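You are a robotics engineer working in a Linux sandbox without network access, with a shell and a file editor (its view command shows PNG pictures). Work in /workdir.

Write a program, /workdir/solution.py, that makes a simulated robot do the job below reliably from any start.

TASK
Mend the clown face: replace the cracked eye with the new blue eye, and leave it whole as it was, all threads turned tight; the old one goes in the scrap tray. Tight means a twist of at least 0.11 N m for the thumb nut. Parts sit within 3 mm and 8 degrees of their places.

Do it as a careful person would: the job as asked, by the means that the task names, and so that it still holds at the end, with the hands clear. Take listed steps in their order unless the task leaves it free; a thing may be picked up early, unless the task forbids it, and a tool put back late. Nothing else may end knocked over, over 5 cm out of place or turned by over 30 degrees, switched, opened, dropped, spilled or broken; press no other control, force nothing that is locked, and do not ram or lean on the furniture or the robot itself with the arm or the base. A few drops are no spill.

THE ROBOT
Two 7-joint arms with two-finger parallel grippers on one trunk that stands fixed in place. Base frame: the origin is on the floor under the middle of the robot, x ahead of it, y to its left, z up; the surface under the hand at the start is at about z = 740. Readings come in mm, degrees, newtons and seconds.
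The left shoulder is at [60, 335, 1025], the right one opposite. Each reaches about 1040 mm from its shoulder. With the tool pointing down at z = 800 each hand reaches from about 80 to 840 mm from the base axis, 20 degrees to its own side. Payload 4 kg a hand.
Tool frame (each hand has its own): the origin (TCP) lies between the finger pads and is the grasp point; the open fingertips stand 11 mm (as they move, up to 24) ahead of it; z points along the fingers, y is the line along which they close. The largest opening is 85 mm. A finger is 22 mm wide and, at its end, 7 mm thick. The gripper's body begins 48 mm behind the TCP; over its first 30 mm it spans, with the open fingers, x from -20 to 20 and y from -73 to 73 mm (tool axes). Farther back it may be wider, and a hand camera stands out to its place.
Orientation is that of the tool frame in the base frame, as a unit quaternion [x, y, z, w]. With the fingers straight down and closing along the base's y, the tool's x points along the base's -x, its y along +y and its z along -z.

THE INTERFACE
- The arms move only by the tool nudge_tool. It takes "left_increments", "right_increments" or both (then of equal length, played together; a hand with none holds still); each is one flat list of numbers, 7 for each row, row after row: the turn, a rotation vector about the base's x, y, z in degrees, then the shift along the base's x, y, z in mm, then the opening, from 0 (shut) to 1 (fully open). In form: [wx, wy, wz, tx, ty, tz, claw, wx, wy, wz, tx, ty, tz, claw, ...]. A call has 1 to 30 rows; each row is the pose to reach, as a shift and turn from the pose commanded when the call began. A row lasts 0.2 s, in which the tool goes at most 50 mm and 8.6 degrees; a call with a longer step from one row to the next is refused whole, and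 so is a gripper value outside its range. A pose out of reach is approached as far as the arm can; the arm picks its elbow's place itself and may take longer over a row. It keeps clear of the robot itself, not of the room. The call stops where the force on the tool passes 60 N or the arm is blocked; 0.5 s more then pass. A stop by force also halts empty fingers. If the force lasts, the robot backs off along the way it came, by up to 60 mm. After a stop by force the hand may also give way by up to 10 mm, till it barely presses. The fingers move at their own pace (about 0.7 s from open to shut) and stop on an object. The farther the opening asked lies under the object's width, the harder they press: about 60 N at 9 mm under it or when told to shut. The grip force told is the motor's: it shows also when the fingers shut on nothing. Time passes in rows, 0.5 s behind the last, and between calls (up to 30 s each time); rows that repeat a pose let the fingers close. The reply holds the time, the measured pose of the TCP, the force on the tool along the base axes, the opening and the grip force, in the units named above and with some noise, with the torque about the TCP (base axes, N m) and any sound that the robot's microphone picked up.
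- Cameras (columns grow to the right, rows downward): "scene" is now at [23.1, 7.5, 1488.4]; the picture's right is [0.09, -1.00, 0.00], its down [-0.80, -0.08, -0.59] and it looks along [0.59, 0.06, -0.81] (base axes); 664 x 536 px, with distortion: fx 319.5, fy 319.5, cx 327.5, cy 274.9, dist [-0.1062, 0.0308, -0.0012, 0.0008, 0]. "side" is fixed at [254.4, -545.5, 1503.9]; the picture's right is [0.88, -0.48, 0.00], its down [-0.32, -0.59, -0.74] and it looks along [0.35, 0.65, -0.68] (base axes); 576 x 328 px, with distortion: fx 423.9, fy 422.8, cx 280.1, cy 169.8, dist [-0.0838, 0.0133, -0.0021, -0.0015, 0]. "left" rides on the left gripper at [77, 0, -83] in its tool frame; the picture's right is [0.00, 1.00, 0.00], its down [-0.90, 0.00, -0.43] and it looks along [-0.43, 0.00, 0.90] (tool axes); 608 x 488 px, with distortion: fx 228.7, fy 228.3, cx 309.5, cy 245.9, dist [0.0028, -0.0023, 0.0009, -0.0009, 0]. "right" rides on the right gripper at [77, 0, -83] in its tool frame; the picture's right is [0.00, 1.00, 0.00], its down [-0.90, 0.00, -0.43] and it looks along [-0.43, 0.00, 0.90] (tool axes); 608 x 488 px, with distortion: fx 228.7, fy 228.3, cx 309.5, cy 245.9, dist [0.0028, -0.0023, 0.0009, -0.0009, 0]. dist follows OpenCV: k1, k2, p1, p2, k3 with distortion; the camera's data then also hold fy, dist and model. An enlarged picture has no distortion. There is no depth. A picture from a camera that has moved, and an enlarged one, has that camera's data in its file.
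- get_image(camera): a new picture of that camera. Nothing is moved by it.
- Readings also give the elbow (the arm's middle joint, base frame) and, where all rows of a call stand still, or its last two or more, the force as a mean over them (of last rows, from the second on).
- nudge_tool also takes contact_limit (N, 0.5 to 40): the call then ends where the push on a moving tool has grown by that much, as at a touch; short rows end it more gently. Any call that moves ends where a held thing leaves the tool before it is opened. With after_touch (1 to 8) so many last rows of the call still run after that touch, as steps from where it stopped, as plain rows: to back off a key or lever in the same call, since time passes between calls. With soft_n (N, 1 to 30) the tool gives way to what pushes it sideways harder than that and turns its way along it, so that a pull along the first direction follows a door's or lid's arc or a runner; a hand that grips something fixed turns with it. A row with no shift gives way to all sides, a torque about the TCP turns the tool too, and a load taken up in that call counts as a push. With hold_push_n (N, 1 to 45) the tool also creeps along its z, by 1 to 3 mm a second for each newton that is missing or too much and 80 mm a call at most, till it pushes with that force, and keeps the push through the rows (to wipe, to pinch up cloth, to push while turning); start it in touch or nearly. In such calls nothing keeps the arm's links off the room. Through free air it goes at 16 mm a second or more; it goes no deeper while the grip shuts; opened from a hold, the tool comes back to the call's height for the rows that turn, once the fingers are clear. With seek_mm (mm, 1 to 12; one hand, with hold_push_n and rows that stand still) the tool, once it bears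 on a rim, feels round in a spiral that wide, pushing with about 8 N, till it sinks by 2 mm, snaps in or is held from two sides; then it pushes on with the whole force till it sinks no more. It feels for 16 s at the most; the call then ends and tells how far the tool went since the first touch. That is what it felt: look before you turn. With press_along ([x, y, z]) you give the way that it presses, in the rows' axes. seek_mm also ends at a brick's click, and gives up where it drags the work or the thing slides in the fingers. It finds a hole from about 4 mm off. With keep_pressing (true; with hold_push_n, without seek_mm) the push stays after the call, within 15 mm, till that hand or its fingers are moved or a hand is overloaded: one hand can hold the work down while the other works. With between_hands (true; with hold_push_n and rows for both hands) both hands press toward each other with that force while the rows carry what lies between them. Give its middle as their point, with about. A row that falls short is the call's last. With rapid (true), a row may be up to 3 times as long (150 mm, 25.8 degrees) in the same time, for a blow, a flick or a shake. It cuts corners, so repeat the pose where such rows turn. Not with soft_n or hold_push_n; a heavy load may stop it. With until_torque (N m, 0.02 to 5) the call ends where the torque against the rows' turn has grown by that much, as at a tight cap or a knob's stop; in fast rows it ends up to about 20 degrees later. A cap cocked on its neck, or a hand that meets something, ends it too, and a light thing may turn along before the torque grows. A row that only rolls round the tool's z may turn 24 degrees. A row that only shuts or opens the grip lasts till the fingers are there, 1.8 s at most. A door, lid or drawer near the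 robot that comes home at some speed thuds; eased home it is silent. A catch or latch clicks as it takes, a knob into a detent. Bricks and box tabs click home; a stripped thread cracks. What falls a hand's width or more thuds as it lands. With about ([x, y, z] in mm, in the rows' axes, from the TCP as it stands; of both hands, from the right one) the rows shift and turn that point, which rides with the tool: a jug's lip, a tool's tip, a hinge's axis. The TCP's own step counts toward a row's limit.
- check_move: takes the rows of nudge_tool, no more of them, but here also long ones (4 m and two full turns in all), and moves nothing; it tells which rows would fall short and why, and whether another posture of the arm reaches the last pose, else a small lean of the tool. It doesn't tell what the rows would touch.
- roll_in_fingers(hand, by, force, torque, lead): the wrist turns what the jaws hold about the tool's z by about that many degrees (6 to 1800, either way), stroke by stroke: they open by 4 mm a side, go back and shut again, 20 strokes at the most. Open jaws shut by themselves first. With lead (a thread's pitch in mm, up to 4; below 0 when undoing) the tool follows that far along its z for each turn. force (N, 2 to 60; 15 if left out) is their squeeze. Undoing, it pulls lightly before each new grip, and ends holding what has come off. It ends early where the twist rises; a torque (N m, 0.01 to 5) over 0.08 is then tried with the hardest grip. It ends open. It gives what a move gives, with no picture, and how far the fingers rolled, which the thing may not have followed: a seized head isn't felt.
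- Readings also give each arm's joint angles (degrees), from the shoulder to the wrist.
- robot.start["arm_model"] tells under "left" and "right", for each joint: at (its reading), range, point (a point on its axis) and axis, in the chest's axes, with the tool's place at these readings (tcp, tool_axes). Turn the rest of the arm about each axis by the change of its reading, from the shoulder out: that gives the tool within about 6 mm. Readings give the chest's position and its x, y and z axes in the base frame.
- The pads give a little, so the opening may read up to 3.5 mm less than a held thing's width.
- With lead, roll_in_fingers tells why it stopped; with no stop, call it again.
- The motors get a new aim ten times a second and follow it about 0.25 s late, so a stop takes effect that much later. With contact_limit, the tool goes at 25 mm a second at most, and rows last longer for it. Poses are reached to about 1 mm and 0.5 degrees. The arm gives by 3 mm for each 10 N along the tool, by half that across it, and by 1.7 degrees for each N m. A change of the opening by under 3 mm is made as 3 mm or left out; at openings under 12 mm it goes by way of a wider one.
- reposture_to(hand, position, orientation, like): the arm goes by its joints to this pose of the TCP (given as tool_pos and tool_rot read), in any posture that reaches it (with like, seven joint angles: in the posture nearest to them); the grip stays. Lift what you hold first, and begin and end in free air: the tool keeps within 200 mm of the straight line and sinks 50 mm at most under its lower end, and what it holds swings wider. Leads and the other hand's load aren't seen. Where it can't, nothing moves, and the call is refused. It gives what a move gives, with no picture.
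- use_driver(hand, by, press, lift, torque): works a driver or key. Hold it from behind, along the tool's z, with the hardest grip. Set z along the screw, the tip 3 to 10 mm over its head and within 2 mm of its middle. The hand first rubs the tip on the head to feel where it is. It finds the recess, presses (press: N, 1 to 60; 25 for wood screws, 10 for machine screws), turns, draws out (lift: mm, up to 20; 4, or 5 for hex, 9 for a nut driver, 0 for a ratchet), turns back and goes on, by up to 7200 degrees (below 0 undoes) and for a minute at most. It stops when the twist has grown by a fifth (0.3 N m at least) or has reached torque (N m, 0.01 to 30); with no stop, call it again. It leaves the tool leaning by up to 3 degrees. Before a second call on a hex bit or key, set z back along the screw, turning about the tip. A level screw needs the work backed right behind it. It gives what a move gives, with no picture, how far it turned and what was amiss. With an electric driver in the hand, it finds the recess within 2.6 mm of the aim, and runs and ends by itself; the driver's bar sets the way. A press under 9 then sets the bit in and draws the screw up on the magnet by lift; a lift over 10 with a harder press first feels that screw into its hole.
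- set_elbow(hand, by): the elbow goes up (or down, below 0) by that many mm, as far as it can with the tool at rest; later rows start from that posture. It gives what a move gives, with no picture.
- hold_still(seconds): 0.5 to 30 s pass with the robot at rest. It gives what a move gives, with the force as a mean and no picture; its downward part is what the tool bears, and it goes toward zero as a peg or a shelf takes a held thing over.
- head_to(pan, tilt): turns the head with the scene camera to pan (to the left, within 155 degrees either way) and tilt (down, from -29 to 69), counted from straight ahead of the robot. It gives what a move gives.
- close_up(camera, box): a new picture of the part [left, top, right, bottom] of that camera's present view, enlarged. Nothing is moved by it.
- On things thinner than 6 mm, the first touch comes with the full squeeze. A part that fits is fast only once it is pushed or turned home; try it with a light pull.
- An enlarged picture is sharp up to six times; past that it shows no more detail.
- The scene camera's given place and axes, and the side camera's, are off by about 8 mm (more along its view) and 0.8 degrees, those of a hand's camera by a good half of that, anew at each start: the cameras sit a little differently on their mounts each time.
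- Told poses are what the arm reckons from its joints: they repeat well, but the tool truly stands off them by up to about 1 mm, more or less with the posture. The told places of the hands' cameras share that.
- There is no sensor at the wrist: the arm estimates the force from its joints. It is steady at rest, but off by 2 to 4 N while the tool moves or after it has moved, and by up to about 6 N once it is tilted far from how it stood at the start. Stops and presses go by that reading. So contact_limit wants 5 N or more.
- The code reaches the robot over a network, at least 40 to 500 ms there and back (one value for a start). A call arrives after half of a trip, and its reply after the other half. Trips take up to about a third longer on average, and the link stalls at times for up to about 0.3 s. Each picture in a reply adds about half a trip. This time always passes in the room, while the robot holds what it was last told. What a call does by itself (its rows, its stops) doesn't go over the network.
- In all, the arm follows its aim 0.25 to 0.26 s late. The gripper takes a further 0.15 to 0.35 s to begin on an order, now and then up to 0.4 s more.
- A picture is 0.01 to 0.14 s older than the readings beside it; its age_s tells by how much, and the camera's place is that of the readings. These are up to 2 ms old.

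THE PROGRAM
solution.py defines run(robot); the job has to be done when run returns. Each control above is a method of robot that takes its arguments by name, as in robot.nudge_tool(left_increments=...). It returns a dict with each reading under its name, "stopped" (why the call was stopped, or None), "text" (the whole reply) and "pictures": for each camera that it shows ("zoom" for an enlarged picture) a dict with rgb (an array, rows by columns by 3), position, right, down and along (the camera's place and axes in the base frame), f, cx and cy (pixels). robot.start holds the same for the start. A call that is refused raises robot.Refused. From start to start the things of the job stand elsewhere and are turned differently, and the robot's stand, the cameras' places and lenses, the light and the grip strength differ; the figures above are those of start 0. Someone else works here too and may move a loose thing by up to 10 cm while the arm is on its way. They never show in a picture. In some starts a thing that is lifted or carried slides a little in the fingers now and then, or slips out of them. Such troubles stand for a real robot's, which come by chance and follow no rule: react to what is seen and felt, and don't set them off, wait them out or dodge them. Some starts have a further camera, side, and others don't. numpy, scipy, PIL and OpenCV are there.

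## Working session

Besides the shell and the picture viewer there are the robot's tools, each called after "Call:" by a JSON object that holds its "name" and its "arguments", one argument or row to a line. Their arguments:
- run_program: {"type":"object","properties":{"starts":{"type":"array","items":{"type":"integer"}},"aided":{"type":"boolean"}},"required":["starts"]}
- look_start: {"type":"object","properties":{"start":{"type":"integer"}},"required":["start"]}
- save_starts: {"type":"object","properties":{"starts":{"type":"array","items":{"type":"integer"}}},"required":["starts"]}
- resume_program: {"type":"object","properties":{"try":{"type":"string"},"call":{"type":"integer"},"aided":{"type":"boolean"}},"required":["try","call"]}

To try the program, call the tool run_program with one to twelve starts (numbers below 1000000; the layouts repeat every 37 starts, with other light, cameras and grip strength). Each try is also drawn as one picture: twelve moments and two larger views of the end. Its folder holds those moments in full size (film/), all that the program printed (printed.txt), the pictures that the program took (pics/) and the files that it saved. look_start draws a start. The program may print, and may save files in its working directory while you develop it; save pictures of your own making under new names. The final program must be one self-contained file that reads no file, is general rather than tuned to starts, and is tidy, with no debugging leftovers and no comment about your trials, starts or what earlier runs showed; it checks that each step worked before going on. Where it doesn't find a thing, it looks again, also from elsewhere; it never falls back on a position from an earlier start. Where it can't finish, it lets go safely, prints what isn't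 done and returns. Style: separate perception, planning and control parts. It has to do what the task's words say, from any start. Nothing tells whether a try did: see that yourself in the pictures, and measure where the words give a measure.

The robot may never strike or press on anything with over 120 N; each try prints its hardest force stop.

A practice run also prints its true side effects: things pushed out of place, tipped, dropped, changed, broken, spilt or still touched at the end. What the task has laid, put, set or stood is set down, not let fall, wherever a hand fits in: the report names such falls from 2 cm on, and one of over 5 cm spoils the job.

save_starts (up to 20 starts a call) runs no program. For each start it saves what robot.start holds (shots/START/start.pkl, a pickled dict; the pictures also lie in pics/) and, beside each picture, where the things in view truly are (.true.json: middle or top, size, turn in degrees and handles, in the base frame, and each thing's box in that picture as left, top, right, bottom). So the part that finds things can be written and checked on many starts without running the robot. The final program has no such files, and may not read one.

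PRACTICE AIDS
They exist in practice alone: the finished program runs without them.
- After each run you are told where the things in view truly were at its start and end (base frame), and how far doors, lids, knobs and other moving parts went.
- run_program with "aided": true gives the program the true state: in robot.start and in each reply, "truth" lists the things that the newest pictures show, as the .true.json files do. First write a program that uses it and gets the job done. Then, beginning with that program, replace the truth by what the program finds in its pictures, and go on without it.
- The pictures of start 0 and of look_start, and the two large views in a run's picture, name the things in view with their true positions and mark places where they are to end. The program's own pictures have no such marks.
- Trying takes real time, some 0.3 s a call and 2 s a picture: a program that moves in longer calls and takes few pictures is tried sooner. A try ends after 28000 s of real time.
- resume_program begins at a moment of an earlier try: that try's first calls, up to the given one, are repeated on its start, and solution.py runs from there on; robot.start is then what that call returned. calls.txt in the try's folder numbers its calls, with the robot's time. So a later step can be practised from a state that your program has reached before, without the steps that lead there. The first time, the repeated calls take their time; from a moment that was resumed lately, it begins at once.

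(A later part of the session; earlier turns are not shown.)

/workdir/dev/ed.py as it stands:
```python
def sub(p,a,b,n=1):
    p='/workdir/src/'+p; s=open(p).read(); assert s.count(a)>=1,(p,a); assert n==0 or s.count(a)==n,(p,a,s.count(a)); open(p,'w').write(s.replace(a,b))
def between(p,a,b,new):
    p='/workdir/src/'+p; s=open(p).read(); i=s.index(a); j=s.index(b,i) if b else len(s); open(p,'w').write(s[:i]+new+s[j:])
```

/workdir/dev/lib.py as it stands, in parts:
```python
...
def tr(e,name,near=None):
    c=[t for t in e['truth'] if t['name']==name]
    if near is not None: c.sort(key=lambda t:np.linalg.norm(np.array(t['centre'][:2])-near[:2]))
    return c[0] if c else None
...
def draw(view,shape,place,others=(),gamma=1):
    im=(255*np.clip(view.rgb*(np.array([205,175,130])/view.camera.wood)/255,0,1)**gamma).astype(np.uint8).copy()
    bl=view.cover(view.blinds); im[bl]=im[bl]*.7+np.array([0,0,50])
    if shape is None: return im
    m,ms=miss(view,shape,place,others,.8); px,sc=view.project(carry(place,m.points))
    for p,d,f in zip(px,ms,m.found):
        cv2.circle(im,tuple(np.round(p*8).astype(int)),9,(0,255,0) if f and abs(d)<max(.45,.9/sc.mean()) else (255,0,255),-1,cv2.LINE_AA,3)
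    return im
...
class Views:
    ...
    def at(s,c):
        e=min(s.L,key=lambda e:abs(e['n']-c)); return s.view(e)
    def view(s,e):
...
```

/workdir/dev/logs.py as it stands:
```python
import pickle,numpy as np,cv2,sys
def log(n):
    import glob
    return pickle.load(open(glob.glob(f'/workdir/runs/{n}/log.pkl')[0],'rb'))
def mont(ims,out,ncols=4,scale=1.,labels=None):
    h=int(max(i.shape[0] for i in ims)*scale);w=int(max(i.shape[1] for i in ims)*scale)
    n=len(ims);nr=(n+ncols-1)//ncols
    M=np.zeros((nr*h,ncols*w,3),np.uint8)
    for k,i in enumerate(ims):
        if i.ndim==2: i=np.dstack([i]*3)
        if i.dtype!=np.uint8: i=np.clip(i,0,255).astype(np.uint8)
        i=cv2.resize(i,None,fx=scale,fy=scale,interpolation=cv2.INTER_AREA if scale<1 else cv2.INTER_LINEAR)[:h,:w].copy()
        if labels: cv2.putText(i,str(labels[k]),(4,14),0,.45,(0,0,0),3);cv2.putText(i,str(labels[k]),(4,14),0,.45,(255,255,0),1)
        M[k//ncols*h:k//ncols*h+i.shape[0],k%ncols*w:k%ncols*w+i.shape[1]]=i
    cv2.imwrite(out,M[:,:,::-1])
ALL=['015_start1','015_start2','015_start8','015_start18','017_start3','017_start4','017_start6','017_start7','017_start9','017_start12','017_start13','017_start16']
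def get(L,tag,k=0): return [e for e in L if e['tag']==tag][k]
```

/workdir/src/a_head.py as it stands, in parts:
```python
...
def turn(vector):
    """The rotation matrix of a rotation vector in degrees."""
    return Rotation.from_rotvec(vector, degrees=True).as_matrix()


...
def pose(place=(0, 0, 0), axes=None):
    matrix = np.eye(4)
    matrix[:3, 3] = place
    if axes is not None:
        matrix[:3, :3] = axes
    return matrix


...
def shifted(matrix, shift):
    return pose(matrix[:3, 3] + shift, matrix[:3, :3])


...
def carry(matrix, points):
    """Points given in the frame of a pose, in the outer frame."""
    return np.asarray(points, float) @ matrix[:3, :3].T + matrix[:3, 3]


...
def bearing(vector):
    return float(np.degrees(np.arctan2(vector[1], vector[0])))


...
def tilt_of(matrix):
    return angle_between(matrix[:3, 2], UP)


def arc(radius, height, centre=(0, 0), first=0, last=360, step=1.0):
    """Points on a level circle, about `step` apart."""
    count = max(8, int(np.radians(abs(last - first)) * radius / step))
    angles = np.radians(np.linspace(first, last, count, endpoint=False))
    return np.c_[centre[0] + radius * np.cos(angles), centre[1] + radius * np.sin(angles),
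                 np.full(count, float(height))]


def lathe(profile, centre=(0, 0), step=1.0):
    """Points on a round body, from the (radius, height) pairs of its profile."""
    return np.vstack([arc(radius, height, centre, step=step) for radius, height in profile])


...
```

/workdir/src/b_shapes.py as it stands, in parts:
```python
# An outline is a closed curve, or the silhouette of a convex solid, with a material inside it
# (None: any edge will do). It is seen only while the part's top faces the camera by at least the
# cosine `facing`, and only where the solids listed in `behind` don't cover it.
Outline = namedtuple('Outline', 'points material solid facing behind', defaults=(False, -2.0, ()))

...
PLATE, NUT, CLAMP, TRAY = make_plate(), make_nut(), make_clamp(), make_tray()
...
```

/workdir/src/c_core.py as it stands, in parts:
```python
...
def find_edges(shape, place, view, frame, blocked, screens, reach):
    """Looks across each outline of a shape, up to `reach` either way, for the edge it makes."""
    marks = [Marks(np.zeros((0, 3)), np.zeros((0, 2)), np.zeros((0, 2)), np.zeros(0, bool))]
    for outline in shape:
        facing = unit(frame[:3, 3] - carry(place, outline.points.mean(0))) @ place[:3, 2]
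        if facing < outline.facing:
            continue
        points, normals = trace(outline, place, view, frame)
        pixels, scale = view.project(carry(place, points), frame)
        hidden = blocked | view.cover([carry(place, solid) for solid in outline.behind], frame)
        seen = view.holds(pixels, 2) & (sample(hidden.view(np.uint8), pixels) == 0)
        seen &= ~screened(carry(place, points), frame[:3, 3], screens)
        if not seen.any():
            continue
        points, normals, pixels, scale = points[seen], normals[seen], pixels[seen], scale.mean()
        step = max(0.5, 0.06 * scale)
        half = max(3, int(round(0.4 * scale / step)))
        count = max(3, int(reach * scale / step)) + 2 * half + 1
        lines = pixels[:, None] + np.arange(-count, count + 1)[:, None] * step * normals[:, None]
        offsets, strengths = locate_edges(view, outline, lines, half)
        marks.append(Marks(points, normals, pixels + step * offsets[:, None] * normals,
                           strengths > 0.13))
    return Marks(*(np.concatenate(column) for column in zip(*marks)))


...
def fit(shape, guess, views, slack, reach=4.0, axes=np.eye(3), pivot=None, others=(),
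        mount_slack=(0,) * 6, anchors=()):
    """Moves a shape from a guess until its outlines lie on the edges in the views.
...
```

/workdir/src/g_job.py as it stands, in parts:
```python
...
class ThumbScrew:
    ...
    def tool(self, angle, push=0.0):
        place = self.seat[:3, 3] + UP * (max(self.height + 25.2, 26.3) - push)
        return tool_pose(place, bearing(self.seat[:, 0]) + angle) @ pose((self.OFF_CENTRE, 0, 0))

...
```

View /workdir/m0.png

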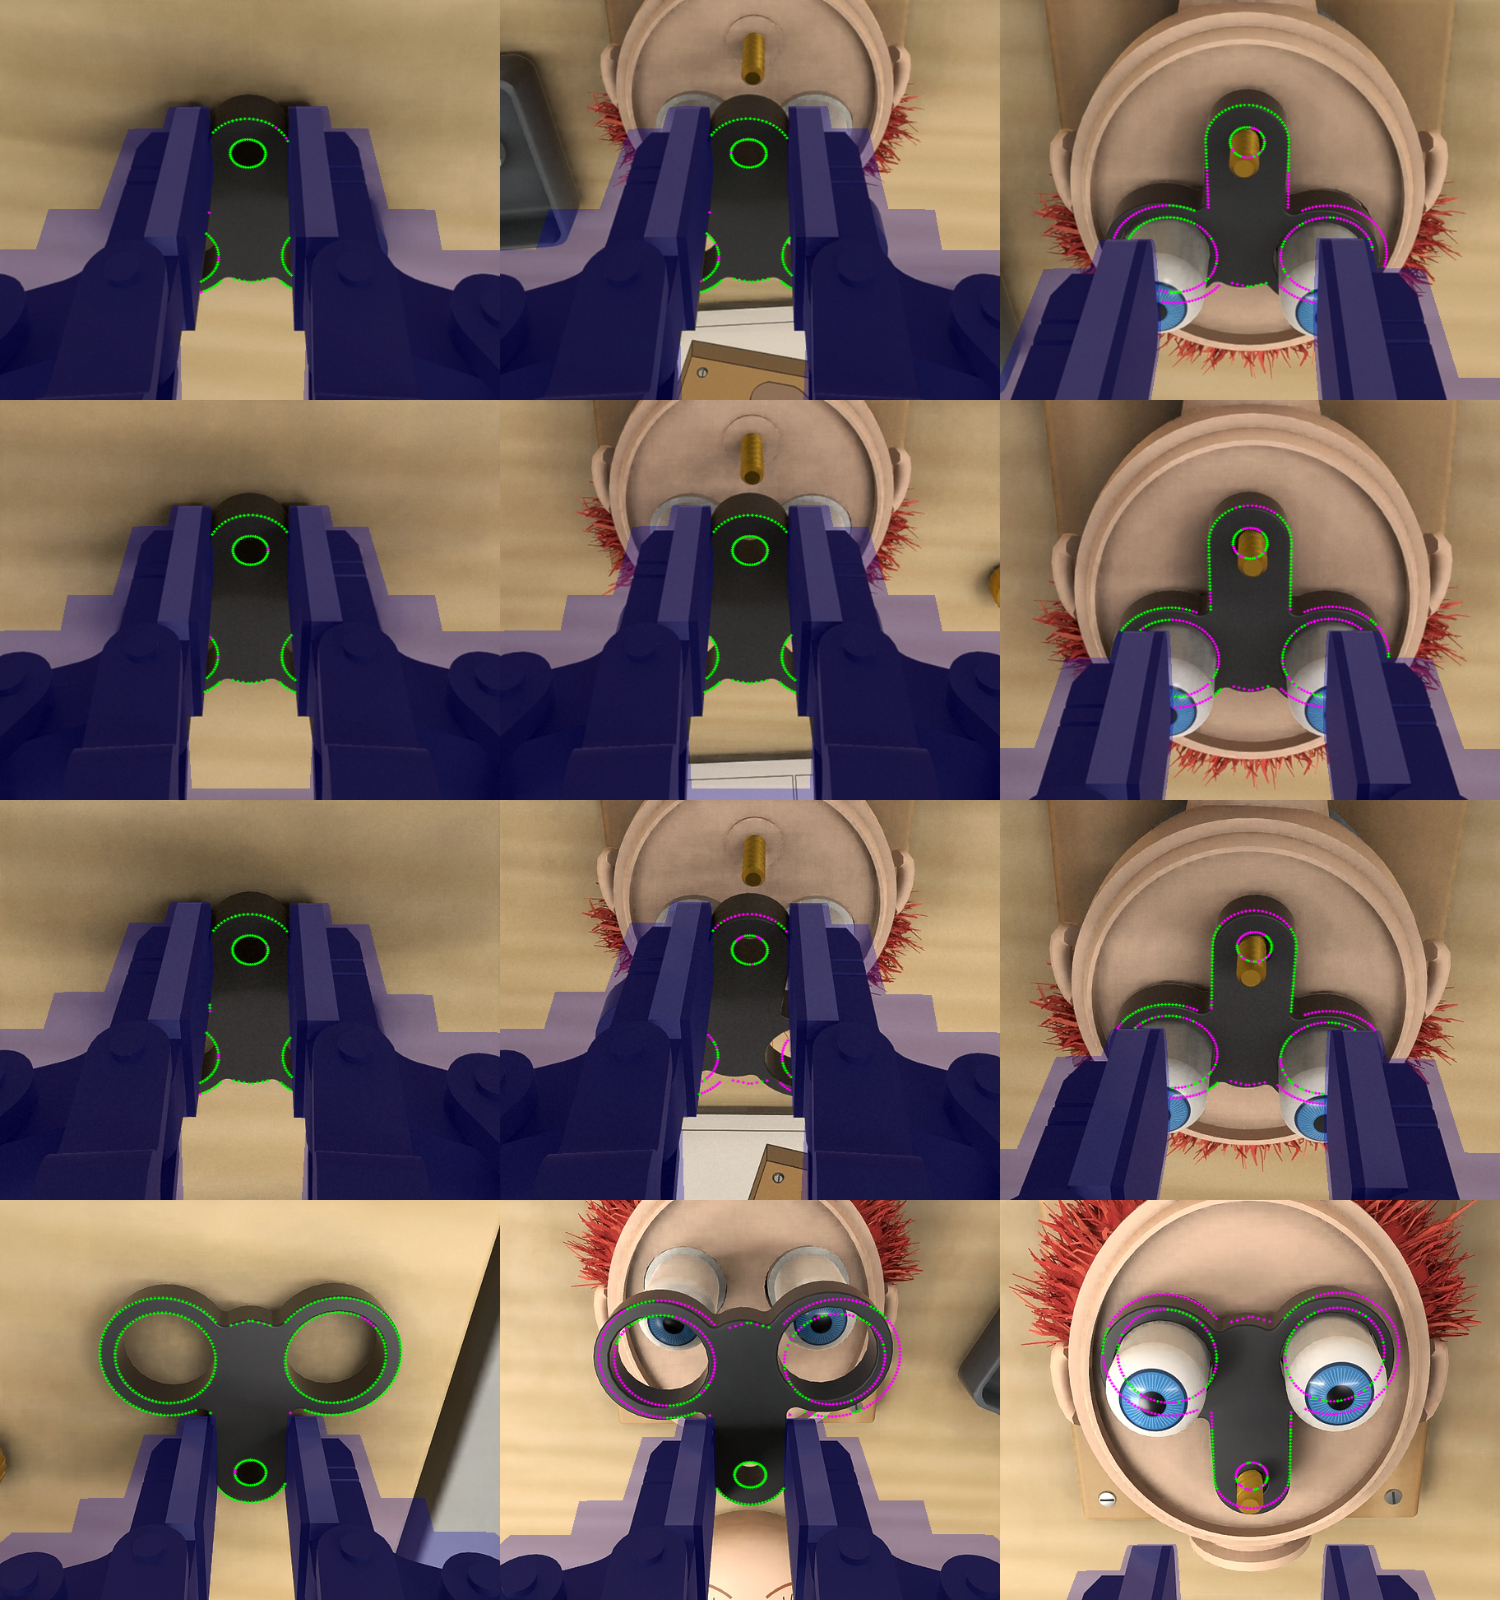

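```bash
cd /workdir && cat > /tmp/a.py <<'E'
exec(open('/workdir/dev/lib.py').read())
import re
from multiprocessing import Pool
def ch(hold, view, slack):
    part, place, axes = hold.part, view.tool @ hold.place, view.tool[:3, :3]
    same = fit(part.shape, place, [view], (0,) * 6, 0.8)
    pinch, fits = carry(place, part.pinch), []
    for swing in (0, 9, -9):
        guess = pose(pinch, turn(axes[:, 1] * swing)) @ shifted(place, -pinch)
        fits.append(fit(part.shape, guess, [view], slack, 4.0, axes, part.pinch))
    best = max(fits, key=lambda found: found.score)
    return same,best
def job(s):
    V=Views(f'022_start{s}'); out=[]
    for l in open(f'/workdir/runs/022_start{s}/out.txt'):
        m=re.match(r'\[ *\d+ c(\d+)\] +.= check_hold',l)
        if not m: continue
        v=V.at(int(m[1]))
        if v.hold is None or v.hold.part not in (PLATE,CLAMP): continue
        p=v.hold.part; t=tr(v.e,p.name)
        if not t: continue
        o=f'{s:2d} c{m[1]:4s} {p.name[:9]:9s} T y{t["yaw"]+90:4.0f} t{t["tilt"]} h{v.hold.score:.2f}'
        for k,sl in enumerate(((2,.5,2,0,7,0),(2,.5,2,0,7,4),(2,.5,2,3,7,4))):
            same,b=ch(v.hold,v,sl)
            d=lambda f:' | %.2f y%4.1f t%3.1f %s'%(f.score,bearing(f.place[:,0]),tilt_of(f.place),np.array2string((carry(f.place,p.centre)-t['centre']).round(1),formatter={'float':'{:4.1f}'.format}))
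            if k==0: o+=d(same)
            o+=d(b)
        out.append(o)
    return out
with Pool(6) as P:
    for o in P.map(job,(1,2,3,4,6,7,8,10,12,13,14,15)): print('\n'.join(o))
E
nproc; time python3 /tmp/a.py
```

```text
2
 1 c53   face plat T y   1 t0 h0.66 | 0.48 y 0.1 t0.2 [-0.2  0.2  0.5] | 0.86 y 0.1 t1.0 [ 0.1  0.2  0.5] | 0.85 y 0.5 t1.0 [ 0.0  0.3  0.6] | 0.85 y 0.6 t1.0 [ 0.0  0.3  0.6]
 1 c133  eye clamp T y   0 t0 h0.91 | 0.98 y 0.0 t0.0 [-0.6 -0.3  0.5] | 0.98 y 0.0 t0.1 [-0.5 -0.3  0.3] | 0.98 y-0.2 t0.3 [-0.7 -0.3  0.5] | 0.97 y-0.2 t0.3 [-0.6 -0.3  0.3]
 1 c190  eye clamp T y   0 t0 h0.96 | 0.98 y 0.0 t0.2 [-0.5 -0.6 -0.5] | 0.99 y 0.0 t0.3 [-0.8 -0.7 -0.3] | 0.99 y 0.1 t0.3 [-0.7 -0.7 -0.4] | 0.98 y 0.1 t0.3 [-0.9 -0.7 -0.2]
 1 c275  face plat T y   1 t0 h0.73 | 0.70 y-0.0 t0.2 [ 1.2 -0.5 -0.1] | 0.74 y-0.0 t0.7 [ 1.0 -0.6  0.1] | 0.75 y 0.4 t0.7 [ 1.0 -0.5  0.1] | 0.76 y 0.1 t0.6 [ 1.0 -0.6  0.1]
 2 c53   face plat T y   1 t1 h0.69 | 0.53 y 0.3 t0.3 [-0.1 -0.7 -0.0] | 0.89 y 0.3 t2.3 [ 0.8 -0.6 -0.0] | 0.87 y 0.9 t2.4 [ 0.8 -0.5  0.0] | 0.88 y 0.8 t2.4 [ 0.8 -0.5  0.0]
 2 c130  eye clamp T y   0 t0 h0.86 | 0.99 y 0.2 t0.0 [-0.2  0.1 -0.3] | 0.99 y 0.2 t0.2 [-0.3  0.1 -0.0] | 1.00 y 0.2 t0.0 [-0.2  0.1 -0.2] | 0.99 y 0.2 t0.1 [-0.3  0.1 -0.0]
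 2 c185  eye clamp T y   0 t0 h0.99 | 0.99 y-0.1 t0.0 [-0.8  0.1  0.4] | 0.99 y-0.1 t0.3 [-0.7  0.1  0.1] | 0.99 y 0.0 t0.3 [-0.6  0.0  0.0] | 0.99 y 0.0 t0.3 [-0.6  0.0  0.0]
 2 c283  face plat T y   1 t2 h0.82 | 0.56 y 0.0 t0.3 [ 0.9  0.1  0.2] | 0.88 y 0.0 t0.8 [ 0.3  0.1  0.1] | 0.87 y 0.5 t0.8 [ 0.3  0.2  0.1] | 0.88 y 1.0 t0.8 [ 0.2  0.3  0.1]
 3 c53   face plat T y   1 t2 h0.74 | 0.52 y 0.3 t0.0 [-0.7 -0.3 -0.4] | 0.78 y 0.3 t2.7 [ 0.0  0.3 -0.1] | 0.91 y 2.9 t2.8 [-0.1  0.4  0.1] | 0.94 y 1.5 t3.0 [-0.1  0.2  0.1]
 3 c130  eye clamp T y   0 t0 h0.85 | 0.98 y 0.4 t0.0 [ 0.3  0.4 -0.2] | 0.98 y 0.4 t0.1 [ 0.2  0.5 -0.0] | 0.98 y 0.4 t0.0 [ 0.2  0.5 -0.0] | 0.98 y 0.3 t0.2 [ 0.2  0.4 -0.1]
 3 c186  eye clamp T y  -7 t3 h0.97 | 0.46 y-0.2 t0.0 [-0.2  2.4  0.0] | 0.70 y-0.2 t4.7 [-0.8  2.4 -0.2] | 0.85 y-6.2 t2.6 [ 0.2  0.6 -0.9] | 0.73 y-3.9 t1.1 [ 0.6  1.1 -0.2]
 3 c322  face plat T y   0 t0 h0.84 | 0.80 y 0.1 t0.1 [ 0.7  0.8  0.2] | 0.82 y 0.1 t1.0 [ 0.3  0.8  0.8] | 0.82 y 0.2 t1.1 [ 0.3  0.8  0.9] | 0.82 y 0.4 t1.1 [ 0.3  0.9  0.9]
 4 c53   face plat T y   0 t0 h0.71 | 0.57 y 0.0 t0.1 [ 1.5 -0.2  0.8] | 0.89 y 0.0 t1.4 [ 1.9 -0.3  0.8] | 0.88 y 0.2 t1.4 [ 1.9 -0.3  0.8] | 0.89 y 0.8 t1.4 [ 1.9 -0.1  0.7]
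 4 c133  eye clamp T y   0 t0 h0.85 | 0.99 y 0.3 t0.0 [ 0.1  1.0  0.9] | 0.99 y 0.3 t0.4 [ 0.2  1.0  0.7] | 0.99 y 0.2 t0.0 [-0.1  1.1  1.1] | 1.00 y 0.2 t0.2 [-0.1  1.1  1.1]
 4 c188  eye clamp T y   0 t0 h0.99 | 0.96 y 0.3 t0.1 [ 0.8  1.0  0.9] | 0.99 y 0.3 t0.8 [ 0.8  1.0  0.6] | 0.99 y 0.4 t0.9 [ 0.9  1.0  0.4] | 0.98 y 0.4 t0.8 [ 0.8  1.0  0.6]
 4 c274  face plat T y   0 t0 h0.70 | 0.64 y 0.2 t0.1 [ 1.6  0.4  1.4] | 0.75 y 0.2 t0.6 [ 1.1  0.6  1.9] | 0.74 y 0.3 t0.6 [ 1.1  0.6  1.9] | 0.72 y-0.1 t0.6 [ 1.0  0.5  2.0]
 6 c53   face plat T y   0 t3 h0.70 | 0.56 y 0.3 t0.1 [ 0.3  0.2  0.3] | 0.85 y 0.3 t4.0 [ 1.3  0.0  0.9] | 0.85 y-0.3 t4.1 [ 1.2 -0.0  1.0] | 0.85 y 0.1 t4.0 [ 1.3  0.1  0.9]
 6 c137  eye clamp T y   0 t0 h0.91 | 0.97 y 0.3 t0.3 [-0.2  0.3 -0.6] | 0.98 y 0.3 t0.2 [-0.1  0.3 -0.6] | 0.99 y 0.2 t0.2 [-0.3  0.3 -0.5] | 0.98 y 0.1 t0.5 [-0.1  0.2 -0.6]
 6 c192  eye clamp T y   0 t0 h0.97 | 0.98 y 0.1 t0.0 [ 0.6  0.0 -0.7] | 0.99 y 0.1 t0.2 [ 0.4  0.0 -0.4] | 0.99 y 0.1 t0.2 [ 0.3  0.0 -0.3] | 0.99 y 0.1 t0.4 [ 0.5 -0.0 -0.5]
 6 c287  face plat T y   0 t0 h0.81 | 0.83 y 0.3 t0.2 [ 0.6  0.4  0.8] | 0.82 y 0.3 t1.8 [ 0.3  0.5  1.5] | 0.83 y 0.2 t1.8 [ 0.3  0.5  1.5] | 0.81 y 0.4 t1.8 [ 0.3  0.5  1.5]
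 7 c53   face plat T y   0 t1 h0.68 | 0.55 y 0.1 t0.1 [ 0.2 -0.0  0.6] | 0.86 y 0.1 t1.8 [ 0.7 -0.2  0.7] | 0.85 y-0.1 t1.8 [ 0.6 -0.2  0.8] | 0.85 y 0.5 t1.9 [ 0.7 -0.0  0.7]
 7 c133  eye clamp T y   0 t0 h0.88 | 0.97 y 0.1 t0.1 [ 0.2  0.2 -0.0] | 0.98 y 0.1 t0.2 [-0.0  0.2  0.2] | 0.99 y 0.1 t0.3 [ 0.0  0.2  0.2] | 0.98 y 0.1 t0.3 [ 0.0  0.2  0.2]
 7 c211  eye clamp T y   0 t0 h0.96 | 0.95 y 0.3 t0.3 [-0.4 -0.1  0.5] | 0.95 y 0.3 t0.6 [-0.6 -0.1  0.7] | 0.96 y 0.2 t0.4 [-0.5 -0.1  0.7] | 0.97 y 0.0 t0.6 [-0.6 -0.1  0.7]
 7 c303  face plat T y   1 t0 h0.67 | 0.67 y 0.1 t0.2 [ 1.3 -0.1  0.3] | 0.80 y 0.1 t0.8 [ 0.9  0.0  0.8] | 0.79 y 0.7 t0.7 [ 0.8  0.1  0.9] | 0.79 y 0.9 t0.8 [ 0.9  0.1  0.8]
 8 c53   face plat T y   2 t1 h0.70 | 0.42 y 0.1 t0.1 [ 0.8 -0.5  0.4] | 0.75 y 0.1 t1.1 [ 1.4  0.2  0.3] | 0.83 y 3.7 t1.4 [ 1.1  0.6  0.8] | 0.86 y 2.1 t1.8 [ 1.1  0.2  0.7]
 8 c136  eye clamp T y   0 t0 h0.89 | 0.96 y-0.2 t0.0 [-0.5 -0.3  0.2] | 0.95 y-0.2 t0.4 [-0.5 -0.1  0.1] | 0.97 y-0.1 t0.3 [-0.5 -0.1  0.1] | 0.97 y-0.2 t0.4 [-0.5 -0.1  0.1]
 8 c203  eye clamp T y   0 t0 h0.96 | 0.98 y 0.1 t0.3 [-0.5  0.4 -0.1] | 0.95 y 0.1 t0.8 [-0.4  0.4 -0.2] | 0.97 y-0.1 t0.8 [-0.4  0.4 -0.2] | 0.97 y-0.1 t0.8 [-0.4  0.4 -0.2]
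 8 c288  face plat T y   0 t0 h0.84 | 0.67 y 0.3 t0.2 [ 0.9  0.4  0.2] | 0.78 y 0.3 t1.2 [ 0.5  0.5  0.8] | 0.78 y-0.2 t1.2 [ 0.4  0.4  0.8] | 0.78 y-0.3 t1.2 [ 0.4  0.4  0.8]
10 c61   face plat T y   1 t3 h0.69 | 0.42 y-0.0 t0.0 [-0.4 -0.9  0.2] | 0.77 y-0.1 t3.5 [ 0.8 -0.2  0.1] | 0.83 y 2.1 t3.9 [ 0.6  0.0  0.7] | 0.84 y 0.6 t4.1 [ 0.6 -0.4  0.8]
10 c144  eye clamp T y   1 t3 h0.91 | 0.36 y-0.0 t0.0 [ 0.1 -0.3  0.2] | 0.94 y-0.0 t2.9 [ 0.2  0.1 -0.1] | 0.99 y 0.9 t3.1 [ 0.2  0.1 -0.2] | 0.98 y 0.9 t3.1 [ 0.2  0.1 -0.1]
10 c214  eye clamp T y   0 t0 h0.98 | 1.00 y-0.0 t0.4 [-0.5 -0.1  0.4] | 0.98 y-0.0 t0.7 [-0.4 -0.1  0.1] | 0.99 y 0.0 t0.6 [-0.5 -0.1  0.2] | 0.99 y 0.0 t0.6 [-0.5 -0.1  0.3]
10 c304  face plat T y   1 t0 h0.81 | 0.75 y 0.4 t0.1 [ 0.8  0.0  0.8] | 0.77 y 0.4 t0.4 [ 0.1  0.1  1.3] | 0.79 y 0.9 t0.4 [ 0.2  0.1  1.3] | 0.79 y 0.9 t0.4 [ 0.2  0.1  1.3]
12 c53   face plat T y   1 t0 h0.69 | 0.54 y 0.3 t0.2 [ 0.4 -0.1  0.6] | 0.87 y 0.3 t1.1 [ 0.7 -0.1  0.6] | 0.86 y 0.4 t1.2 [ 0.7 -0.1  0.6] | 0.86 y 0.7 t1.3 [ 0.7 -0.0  0.7]
12 c186  eye clamp T y   3 t2 h1.00 | 0.40 y 0.2 t0.2 [ 0.3 -0.8  0.7] | 0.64 y 0.2 t3.2 [ 1.9 -0.7  4.0] | 1.00 y 3.0 t2.0 [ 0.4  0.0  0.6] | 1.00 y 2.9 t2.0 [ 0.4  0.0  0.6]
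12 c317  face plat T y   2 t0 h0.78 | 0.69 y 0.3 t0.2 [ 0.8  0.2  0.2] | 0.76 y 0.3 t0.3 [ 0.3  0.3  0.7] | 0.77 y 1.7 t0.3 [ 0.2  0.4  0.7] | 0.73 y 1.8 t0.2 [ 0.1  0.4  0.8]
13 c57   face plat T y   1 t3 h0.69 | 0.41 y 0.3 t0.0 [-0.3 -1.7 -0.3] | 0.72 y 0.3 t2.9 [ 0.8 -0.6 -0.2] | 0.81 y 3.6 t3.3 [ 0.5 -0.5  0.3] | 0.85 y 1.0 t3.8 [ 0.5 -1.1  0.2]
13 c137  eye clamp T y   0 t0 h0.92 | 0.95 y 0.1 t0.2 [-0.6 -0.6 -0.1] | 0.98 y 0.1 t0.0 [-0.5 -0.5 -0.2] | 0.98 y-0.1 t0.1 [-0.6 -0.5 -0.1] | 0.98 y-0.2 t0.6 [-0.7 -0.6 -0.0]
13 c192  eye clamp T y   0 t0 h0.99 | 0.92 y-0.3 t0.0 [ 0.3 -0.9 -0.4] | 0.93 y-0.3 t0.8 [ 0.4 -0.9 -0.7] | 0.92 y-0.3 t0.8 [ 0.4 -0.9 -0.7] | 0.92 y-0.3 t0.8 [ 0.4 -0.9 -0.7]
13 c455  face plat T y   1 t6 h0.79 | 0.27 y 0.3 t0.1 [ 2.8 -0.6  0.9] | 0.85 y 0.3 t4.6 [ 0.9 -0.7  0.2] | 0.85 y 1.4 t4.6 [ 0.9 -0.6  0.3] | 0.84 y 1.5 t4.6 [ 0.9 -0.6  0.2]
14 c53   face plat T y   0 t0 h0.66 | 0.54 y 0.2 t0.1 [ 0.1 -0.2  0.9] | 0.90 y 0.2 t1.4 [ 0.5 -0.3  1.0] | 0.91 y-0.0 t1.4 [ 0.5 -0.3  1.0] | 0.90 y 0.1 t1.4 [ 0.5 -0.3  1.0]
14 c136  eye clamp T y   0 t0 h0.93 | 0.98 y 0.2 t0.3 [-0.1 -0.4  0.3] | 0.98 y 0.2 t0.3 [-0.1 -0.4  0.2] | 0.98 y 0.2 t0.4 [-0.3 -0.4  0.4] | 0.98 y 0.1 t0.8 [-0.2 -0.5  0.4]
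14 c193  eye clamp T y   0 t0 h0.98 | 0.99 y 0.3 t0.0 [ 0.4 -0.7  0.8] | 0.98 y 0.3 t0.4 [ 0.5 -0.8  0.6] | 0.95 y 0.5 t0.4 [ 0.4 -0.8  0.7] | 0.95 y 0.4 t0.5 [ 0.5 -0.8  0.6]
14 c282  face plat T y   1 t0 h0.77 | 0.74 y 0.5 t0.2 [ 1.0 -0.3  0.7] | 0.84 y 0.5 t0.9 [ 0.7 -0.3  0.8] | 0.85 y 1.0 t0.9 [ 0.7 -0.2  0.8] | 0.84 y 1.3 t0.9 [ 0.7 -0.2  0.8]
15 c53   face plat T y   0 t0 h0.57 | 0.53 y 0.2 t0.1 [ 0.8  0.1  1.4] | 0.93 y 0.2 t1.4 [ 1.1  0.0  1.6] | 0.91 y-0.9 t1.4 [ 1.1 -0.1  1.6] | 0.93 y-0.7 t1.4 [ 1.1 -0.0  1.6]
15 c133  eye clamp T y   0 t0 h0.88 | 0.97 y 0.0 t0.0 [ 0.3 -0.9  1.6] | 0.97 y 0.0 t0.0 [ 0.2 -0.9  1.6] | 0.98 y-0.3 t0.1 [ 0.1 -0.9  1.7] | 0.98 y-0.4 t0.8 [ 0.0 -1.0  1.8]
15 c191  eye clamp T y   0 t0 h0.98 | 0.88 y 0.1 t0.1 [-0.4  0.2  1.9] | 0.89 y 0.1 t0.2 [-0.8  0.2  2.2] | 0.87 y 0.0 t0.1 [-0.8  0.2  2.2] | 0.90 y 0.0 t0.4 [-0.8  0.2  2.2]
15 c289  face plat T y   1 t0 h0.75 | 0.76 y 0.4 t0.2 [ 0.4  0.7  1.6] | 0.85 y 0.4 t0.8 [ 0.1  0.7  1.7] | 0.84 y 1.2 t0.8 [ 0.1  0.7  1.7] | 0.84 y 1.1 t0.8 [ 0.1  0.7  1.8]
real	0m6.693s
user	0m12.739s
sys	0m0.403s
```

```bash
cd /workdir && cat > /tmp/e.py <<'E'
exec(open('/workdir/dev/ed.py').read())
sub('a_head.py',"""It is seen only while the part's top faces the camera by at least the
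# cosine `facing`, and only where the solids listed in `behind` don't cover it.
Outline = namedtuple('Outline', 'points material solid facing behind', defaults=(False, -2.0, ()))""",
"""It is seen only while the part's top faces the camera by at least the
# cosine `facing` (below 0: its underside), and only where the solids in `behind` don't cover it.
Outline = namedtuple('Outline', 'points material solid facing behind', defaults=(False, 0.0, ()))""")
sub('c_core.py',"if facing < outline.facing:","if facing * outline.facing < outline.facing ** 2:")
E
cat dev/ed.py; python3 /tmp/e.py
cat > /tmp/a.py <<'E'
exec(open('/workdir/dev/lib.py').read())
V=Views('022_start13')
FLIP=pose((0,0,10.5),turn((0,180,0)))
def shape(rc,hc,rim=9.54,inner=True):
    body,collar=lathe([(9.68,hc),(9.68,10.5)],step=.7),lathe([(rc,0),(rc,hc)],step=.7)
    return [Outline(body,'brass',True,behind=[collar]),Outline(collar,'brass',True,behind=[body]),
      Outline(arc(3.32,10.5,step=.5),None,facing=.3),Outline(arc(9.54,10.5,step=.7),None,facing=.3),
      Outline(arc(3.32,0,step=.5),None,facing=-.3),Outline(arc(rim,hc,step=.7),None,facing=-.3),
      *([Outline(arc(rc,0,step=.7),None,facing=-.3)] if inner else [])]
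ims=[]
for c in (271,273,297,299):
    v=V.at(c); p=v.bench.places[NUT]@FLIP
    for rc in (6.3,6.5,6.7,6.9,7.1,7.3):
        print(c,rc,['%.2f'%fit(shape(rc,hc),p,[v],(4,4,0,0,0,0)).score for hc in (1.6,1.9,2.1,2.4,2.7)])
    f=fit(shape(6.7,2.1),p,[v],(4,4,0,0,0,0)); ims.append(draw(v,shape(6.7,2.1),f.place))
mont(ims,'/workdir/m0.png',2)
E
python3 /tmp/a.py
```

```text
def sub(p,a,b,n=1):
    p='/workdir/src/'+p; s=open(p).read(); assert s.count(a)>=1,(p,a); assert n==0 or s.count(a)==n,(p,a,s.count(a)); open(p,'w').write(s.replace(a,b))
def between(p,a,b,new):
    p='/workdir/src/'+p; s=open(p).read(); i=s.index(a); j=s.index(b,i) if b else len(s); open(p,'w').write(s[:i]+new+s[j:])
271 6.3 ['0.84', '0.85', '0.83', '0.74', '0.79']
271 6.5 ['0.84', '0.85', '0.83', '0.74', '0.79']
271 6.7 ['0.84', '0.85', '0.83', '0.74', '0.79']
271 6.9 ['0.84', '0.85', '0.83', '0.74', '0.79']
271 7.1 ['0.84', '0.85', '0.83', '0.74', '0.79']
271 7.3 ['0.84', '0.85', '0.83', '0.74', '0.79']
273 6.3 ['0.93', '0.87', '0.87', '0.84', '0.70']
273 6.5 ['0.93', '0.87', '0.87', '0.84', '0.70']
273 6.7 ['0.93', '0.87', '0.87', '0.84', '0.70']
273 6.9 ['0.93', '0.87', '0.87', '0.84', '0.70']
273 7.1 ['0.93', '0.87', '0.87', '0.84', '0.70']
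273 7.3 ['0.93', '0.87', '0.87', '0.84', '0.69']
297 6.3 ['0.80', '0.74', '0.75', '0.73', '0.70']
297 6.5 ['0.80', '0.74', '0.75', '0.73', '0.70']
297 6.7 ['0.80', '0.74', '0.75', '0.73', '0.70']
297 6.9 ['0.80', '0.74', '0.75', '0.73', '0.70']
297 7.1 ['0.80', '0.74', '0.75', '0.73', '0.70']
297 7.3 ['0.80', '0.74', '0.75', '0.73', '0.70']
299 6.3 ['0.95', '0.90', '0.90', '0.89', '0.79']
299 6.5 ['0.95', '0.90', '0.90', '0.89', '0.79']
299 6.7 ['0.95', '0.90', '0.90', '0.89', '0.79']
299 6.9 ['0.95', '0.90', '0.90', '0.89', '0.79']
299 7.1 ['0.95', '0.90', '0.90', '0.89', '0.79']
299 7.3 ['0.95', '0.90', '0.90', '0.89', '0.79']Traceback (most recent call last):
  File "/tmp/e.py", line 2, in <module>
    sub('a_head.py',"""It is seen only while the part's top faces the camera by at least the
    ~~~^^^^^^^^^^^^^^^^^^^^^^^^^^^^^^^^^^^^^^^^^^^^^^^^^^^^^^^^^^^^^^^^^^^^^^^^^^^^^^^^^^^^^
    # cosine `facing`, and only where the solids listed in `behind` don't cover it.
    ^^^^^^^^^^^^^^^^^^^^^^^^^^^^^^^^^^^^^^^^^^^^^^^^^^^^^^^^^^^^^^^^^^^^^^^^^^^^^^^
    ...<2 lines>...
    # cosine `facing` (below 0: its underside), and only where the solids in `behind` don't cover it.
    ^^^^^^^^^^^^^^^^^^^^^^^^^^^^^^^^^^^^^^^^^^^^^^^^^^^^^^^^^^^^^^^^^^^^^^^^^^^^^^^^^^^^^^^^^^^^^^^^^
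    Outline = namedtuple('Outline', 'points material solid facing behind', defaults=(False, 0.0, ()))""")
    ^^^^^^^^^^^^^^^^^^^^^^^^^^^^^^^^^^^^^^^^^^^^^^^^^^^^^^^^^^^^^^^^^^^^^^^^^^^^^^^^^^^^^^^^^^^^^^^^^^^^^
  File "<string>", line 2, in sub
AssertionError: ('/workdir/src/a_head.py', "It is seen only while the part's top faces the camera by at least the\n# cosine `facing`, and only where the solids listed in `behind` don't cover it.\nOutline = namedtuple('Outline', 'points material solid facing behind', defaults=(False, -2.0, ()))")
```

View /workdir/m0.png

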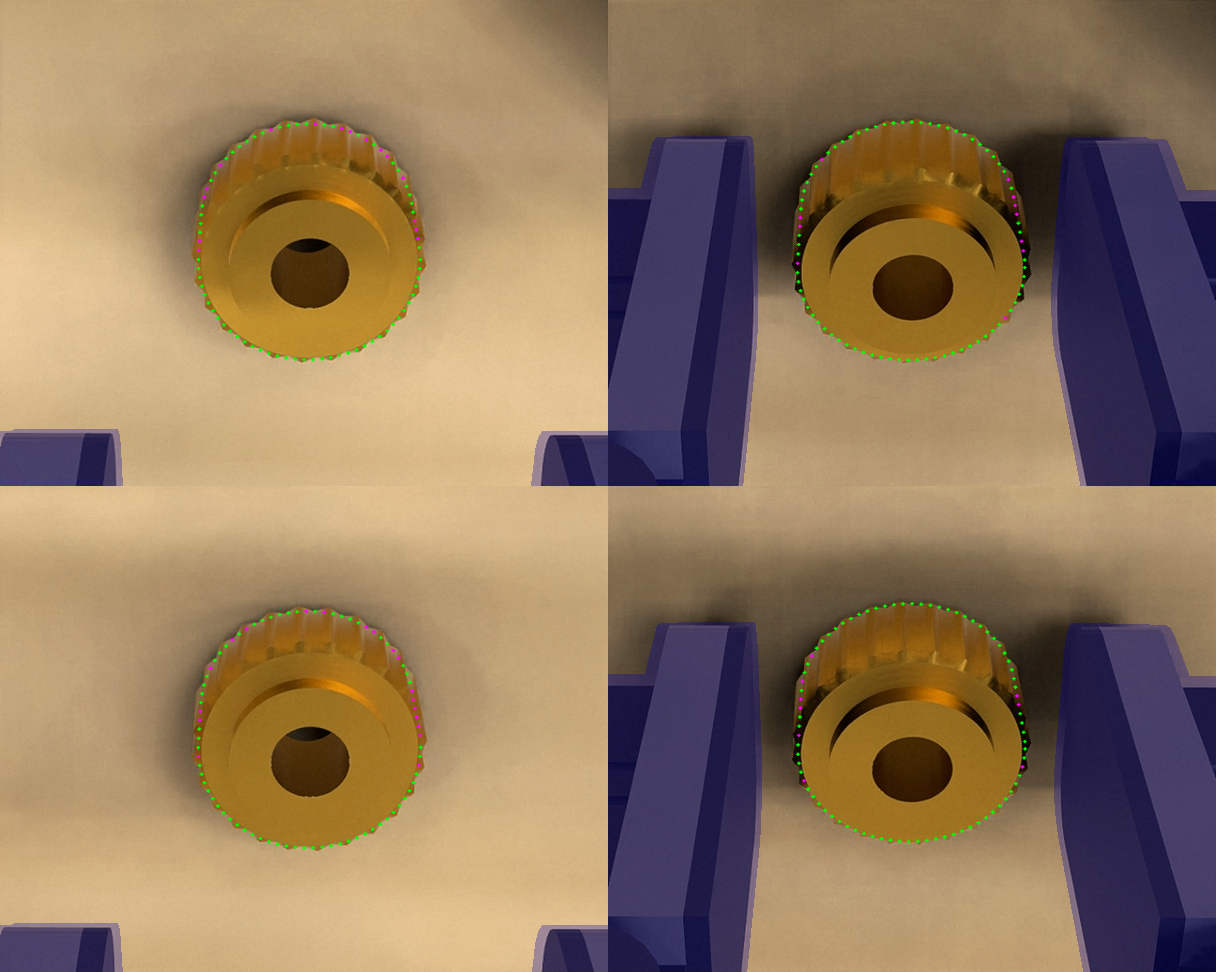

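```bash
cd /workdir && cat > /tmp/e.py <<'E'
exec(open('/workdir/dev/ed.py').read())
between('a_head.py',"# An outline is a closed curve",None,"""# An outline is a closed curve, or the silhouette of a convex solid, with a material inside it
# (None: any edge will do). It is seen only while the part's top faces the camera by at least the
# cosine `facing` (below 0: its underside), and only where the solids in `behind` don't cover it.
Outline = namedtuple('Outline', 'points material solid facing behind', defaults=(False, 0.0, ()))

""") if 'An outline is a closed' in open('/workdir/src/a_head.py').read() else None
E
grep -n "An outline is" -A5 src/*.py | head
```

```text
src/b_shapes.py:1:# An outline is a closed curve, or the silhouette of a convex solid, with a material inside it
src/b_shapes.py-2-# (None: any edge will do). It is seen only while the part's top faces the camera by at least the
src/b_shapes.py-3-# cosine `facing`, and only where the solids listed in `behind` don't cover it.
src/b_shapes.py-4-Outline = namedtuple('Outline', 'points material solid facing behind', defaults=(False, -2.0, ()))
src/b_shapes.py-5-
src/b_shapes.py-6-# The hand, in the tool frame.
```

```bash
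cd /workdir && cp -r src src_022 && cat > /tmp/e.py <<'E'
exec(open('/workdir/dev/ed.py').read())
sub('b_shapes.py',"""# cosine `facing`, and only where the solids listed in `behind` don't cover it.
Outline = namedtuple('Outline', 'points material solid facing behind', defaults=(False, -2.0, ()))""",
"""# cosine `facing` (below 0: its underside), and only where the solids in `behind` don't cover it.
Outline = namedtuple('Outline', 'points material solid facing behind', defaults=(False, 0.0, ()))""")
sub('c_core.py',"if facing < outline.facing:","if facing * outline.facing < outline.facing ** 2:")
E
python3 /tmp/e.py; python3 /tmp/a.py
```

```text
271 6.3 ['0.73', '0.70', '0.69', '0.66', '0.65']
271 6.5 ['0.77', '0.69', '0.69', '0.67', '0.68']
271 6.7 ['0.81', '0.80', '0.79', '0.71', '0.68']
271 6.9 ['0.84', '0.80', '0.79', '0.76', '0.75']
271 7.1 ['0.83', '0.80', '0.79', '0.77', '0.79']
271 7.3 ['0.84', '0.81', '0.81', '0.78', '0.78']
273 6.3 ['0.78', '0.72', '0.70', '0.67', '0.68']
273 6.5 ['0.82', '0.80', '0.76', '0.70', '0.66']
273 6.7 ['0.86', '0.85', '0.85', '0.80', '0.68']
273 6.9 ['0.86', '0.84', '0.83', '0.78', '0.76']
273 7.1 ['0.84', '0.83', '0.80', '0.79', '0.79']
273 7.3 ['0.84', '0.85', '0.83', '0.80', '0.79']
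297 6.3 ['0.73', '0.70', '0.71', '0.68', '0.68']
297 6.5 ['0.80', '0.71', '0.72', '0.68', '0.68']
297 6.7 ['0.82', '0.80', '0.81', '0.79', '0.71']
297 6.9 ['0.83', '0.81', '0.82', '0.78', '0.77']
297 7.1 ['0.81', '0.80', '0.81', '0.79', '0.77']
297 7.3 ['0.80', '0.79', '0.80', '0.79', '0.77']
299 6.3 ['0.83', '0.80', '0.75', '0.71', '0.68']
299 6.5 ['0.87', '0.85', '0.84', '0.72', '0.68']
299 6.7 ['0.86', '0.86', '0.85', '0.80', '0.78']
299 6.9 ['0.83', '0.86', '0.84', '0.81', '0.78']
299 7.1 ['0.82', '0.83', '0.83', '0.80', '0.81']
299 7.3 ['0.82', '0.85', '0.85', '0.82', '0.82']
```

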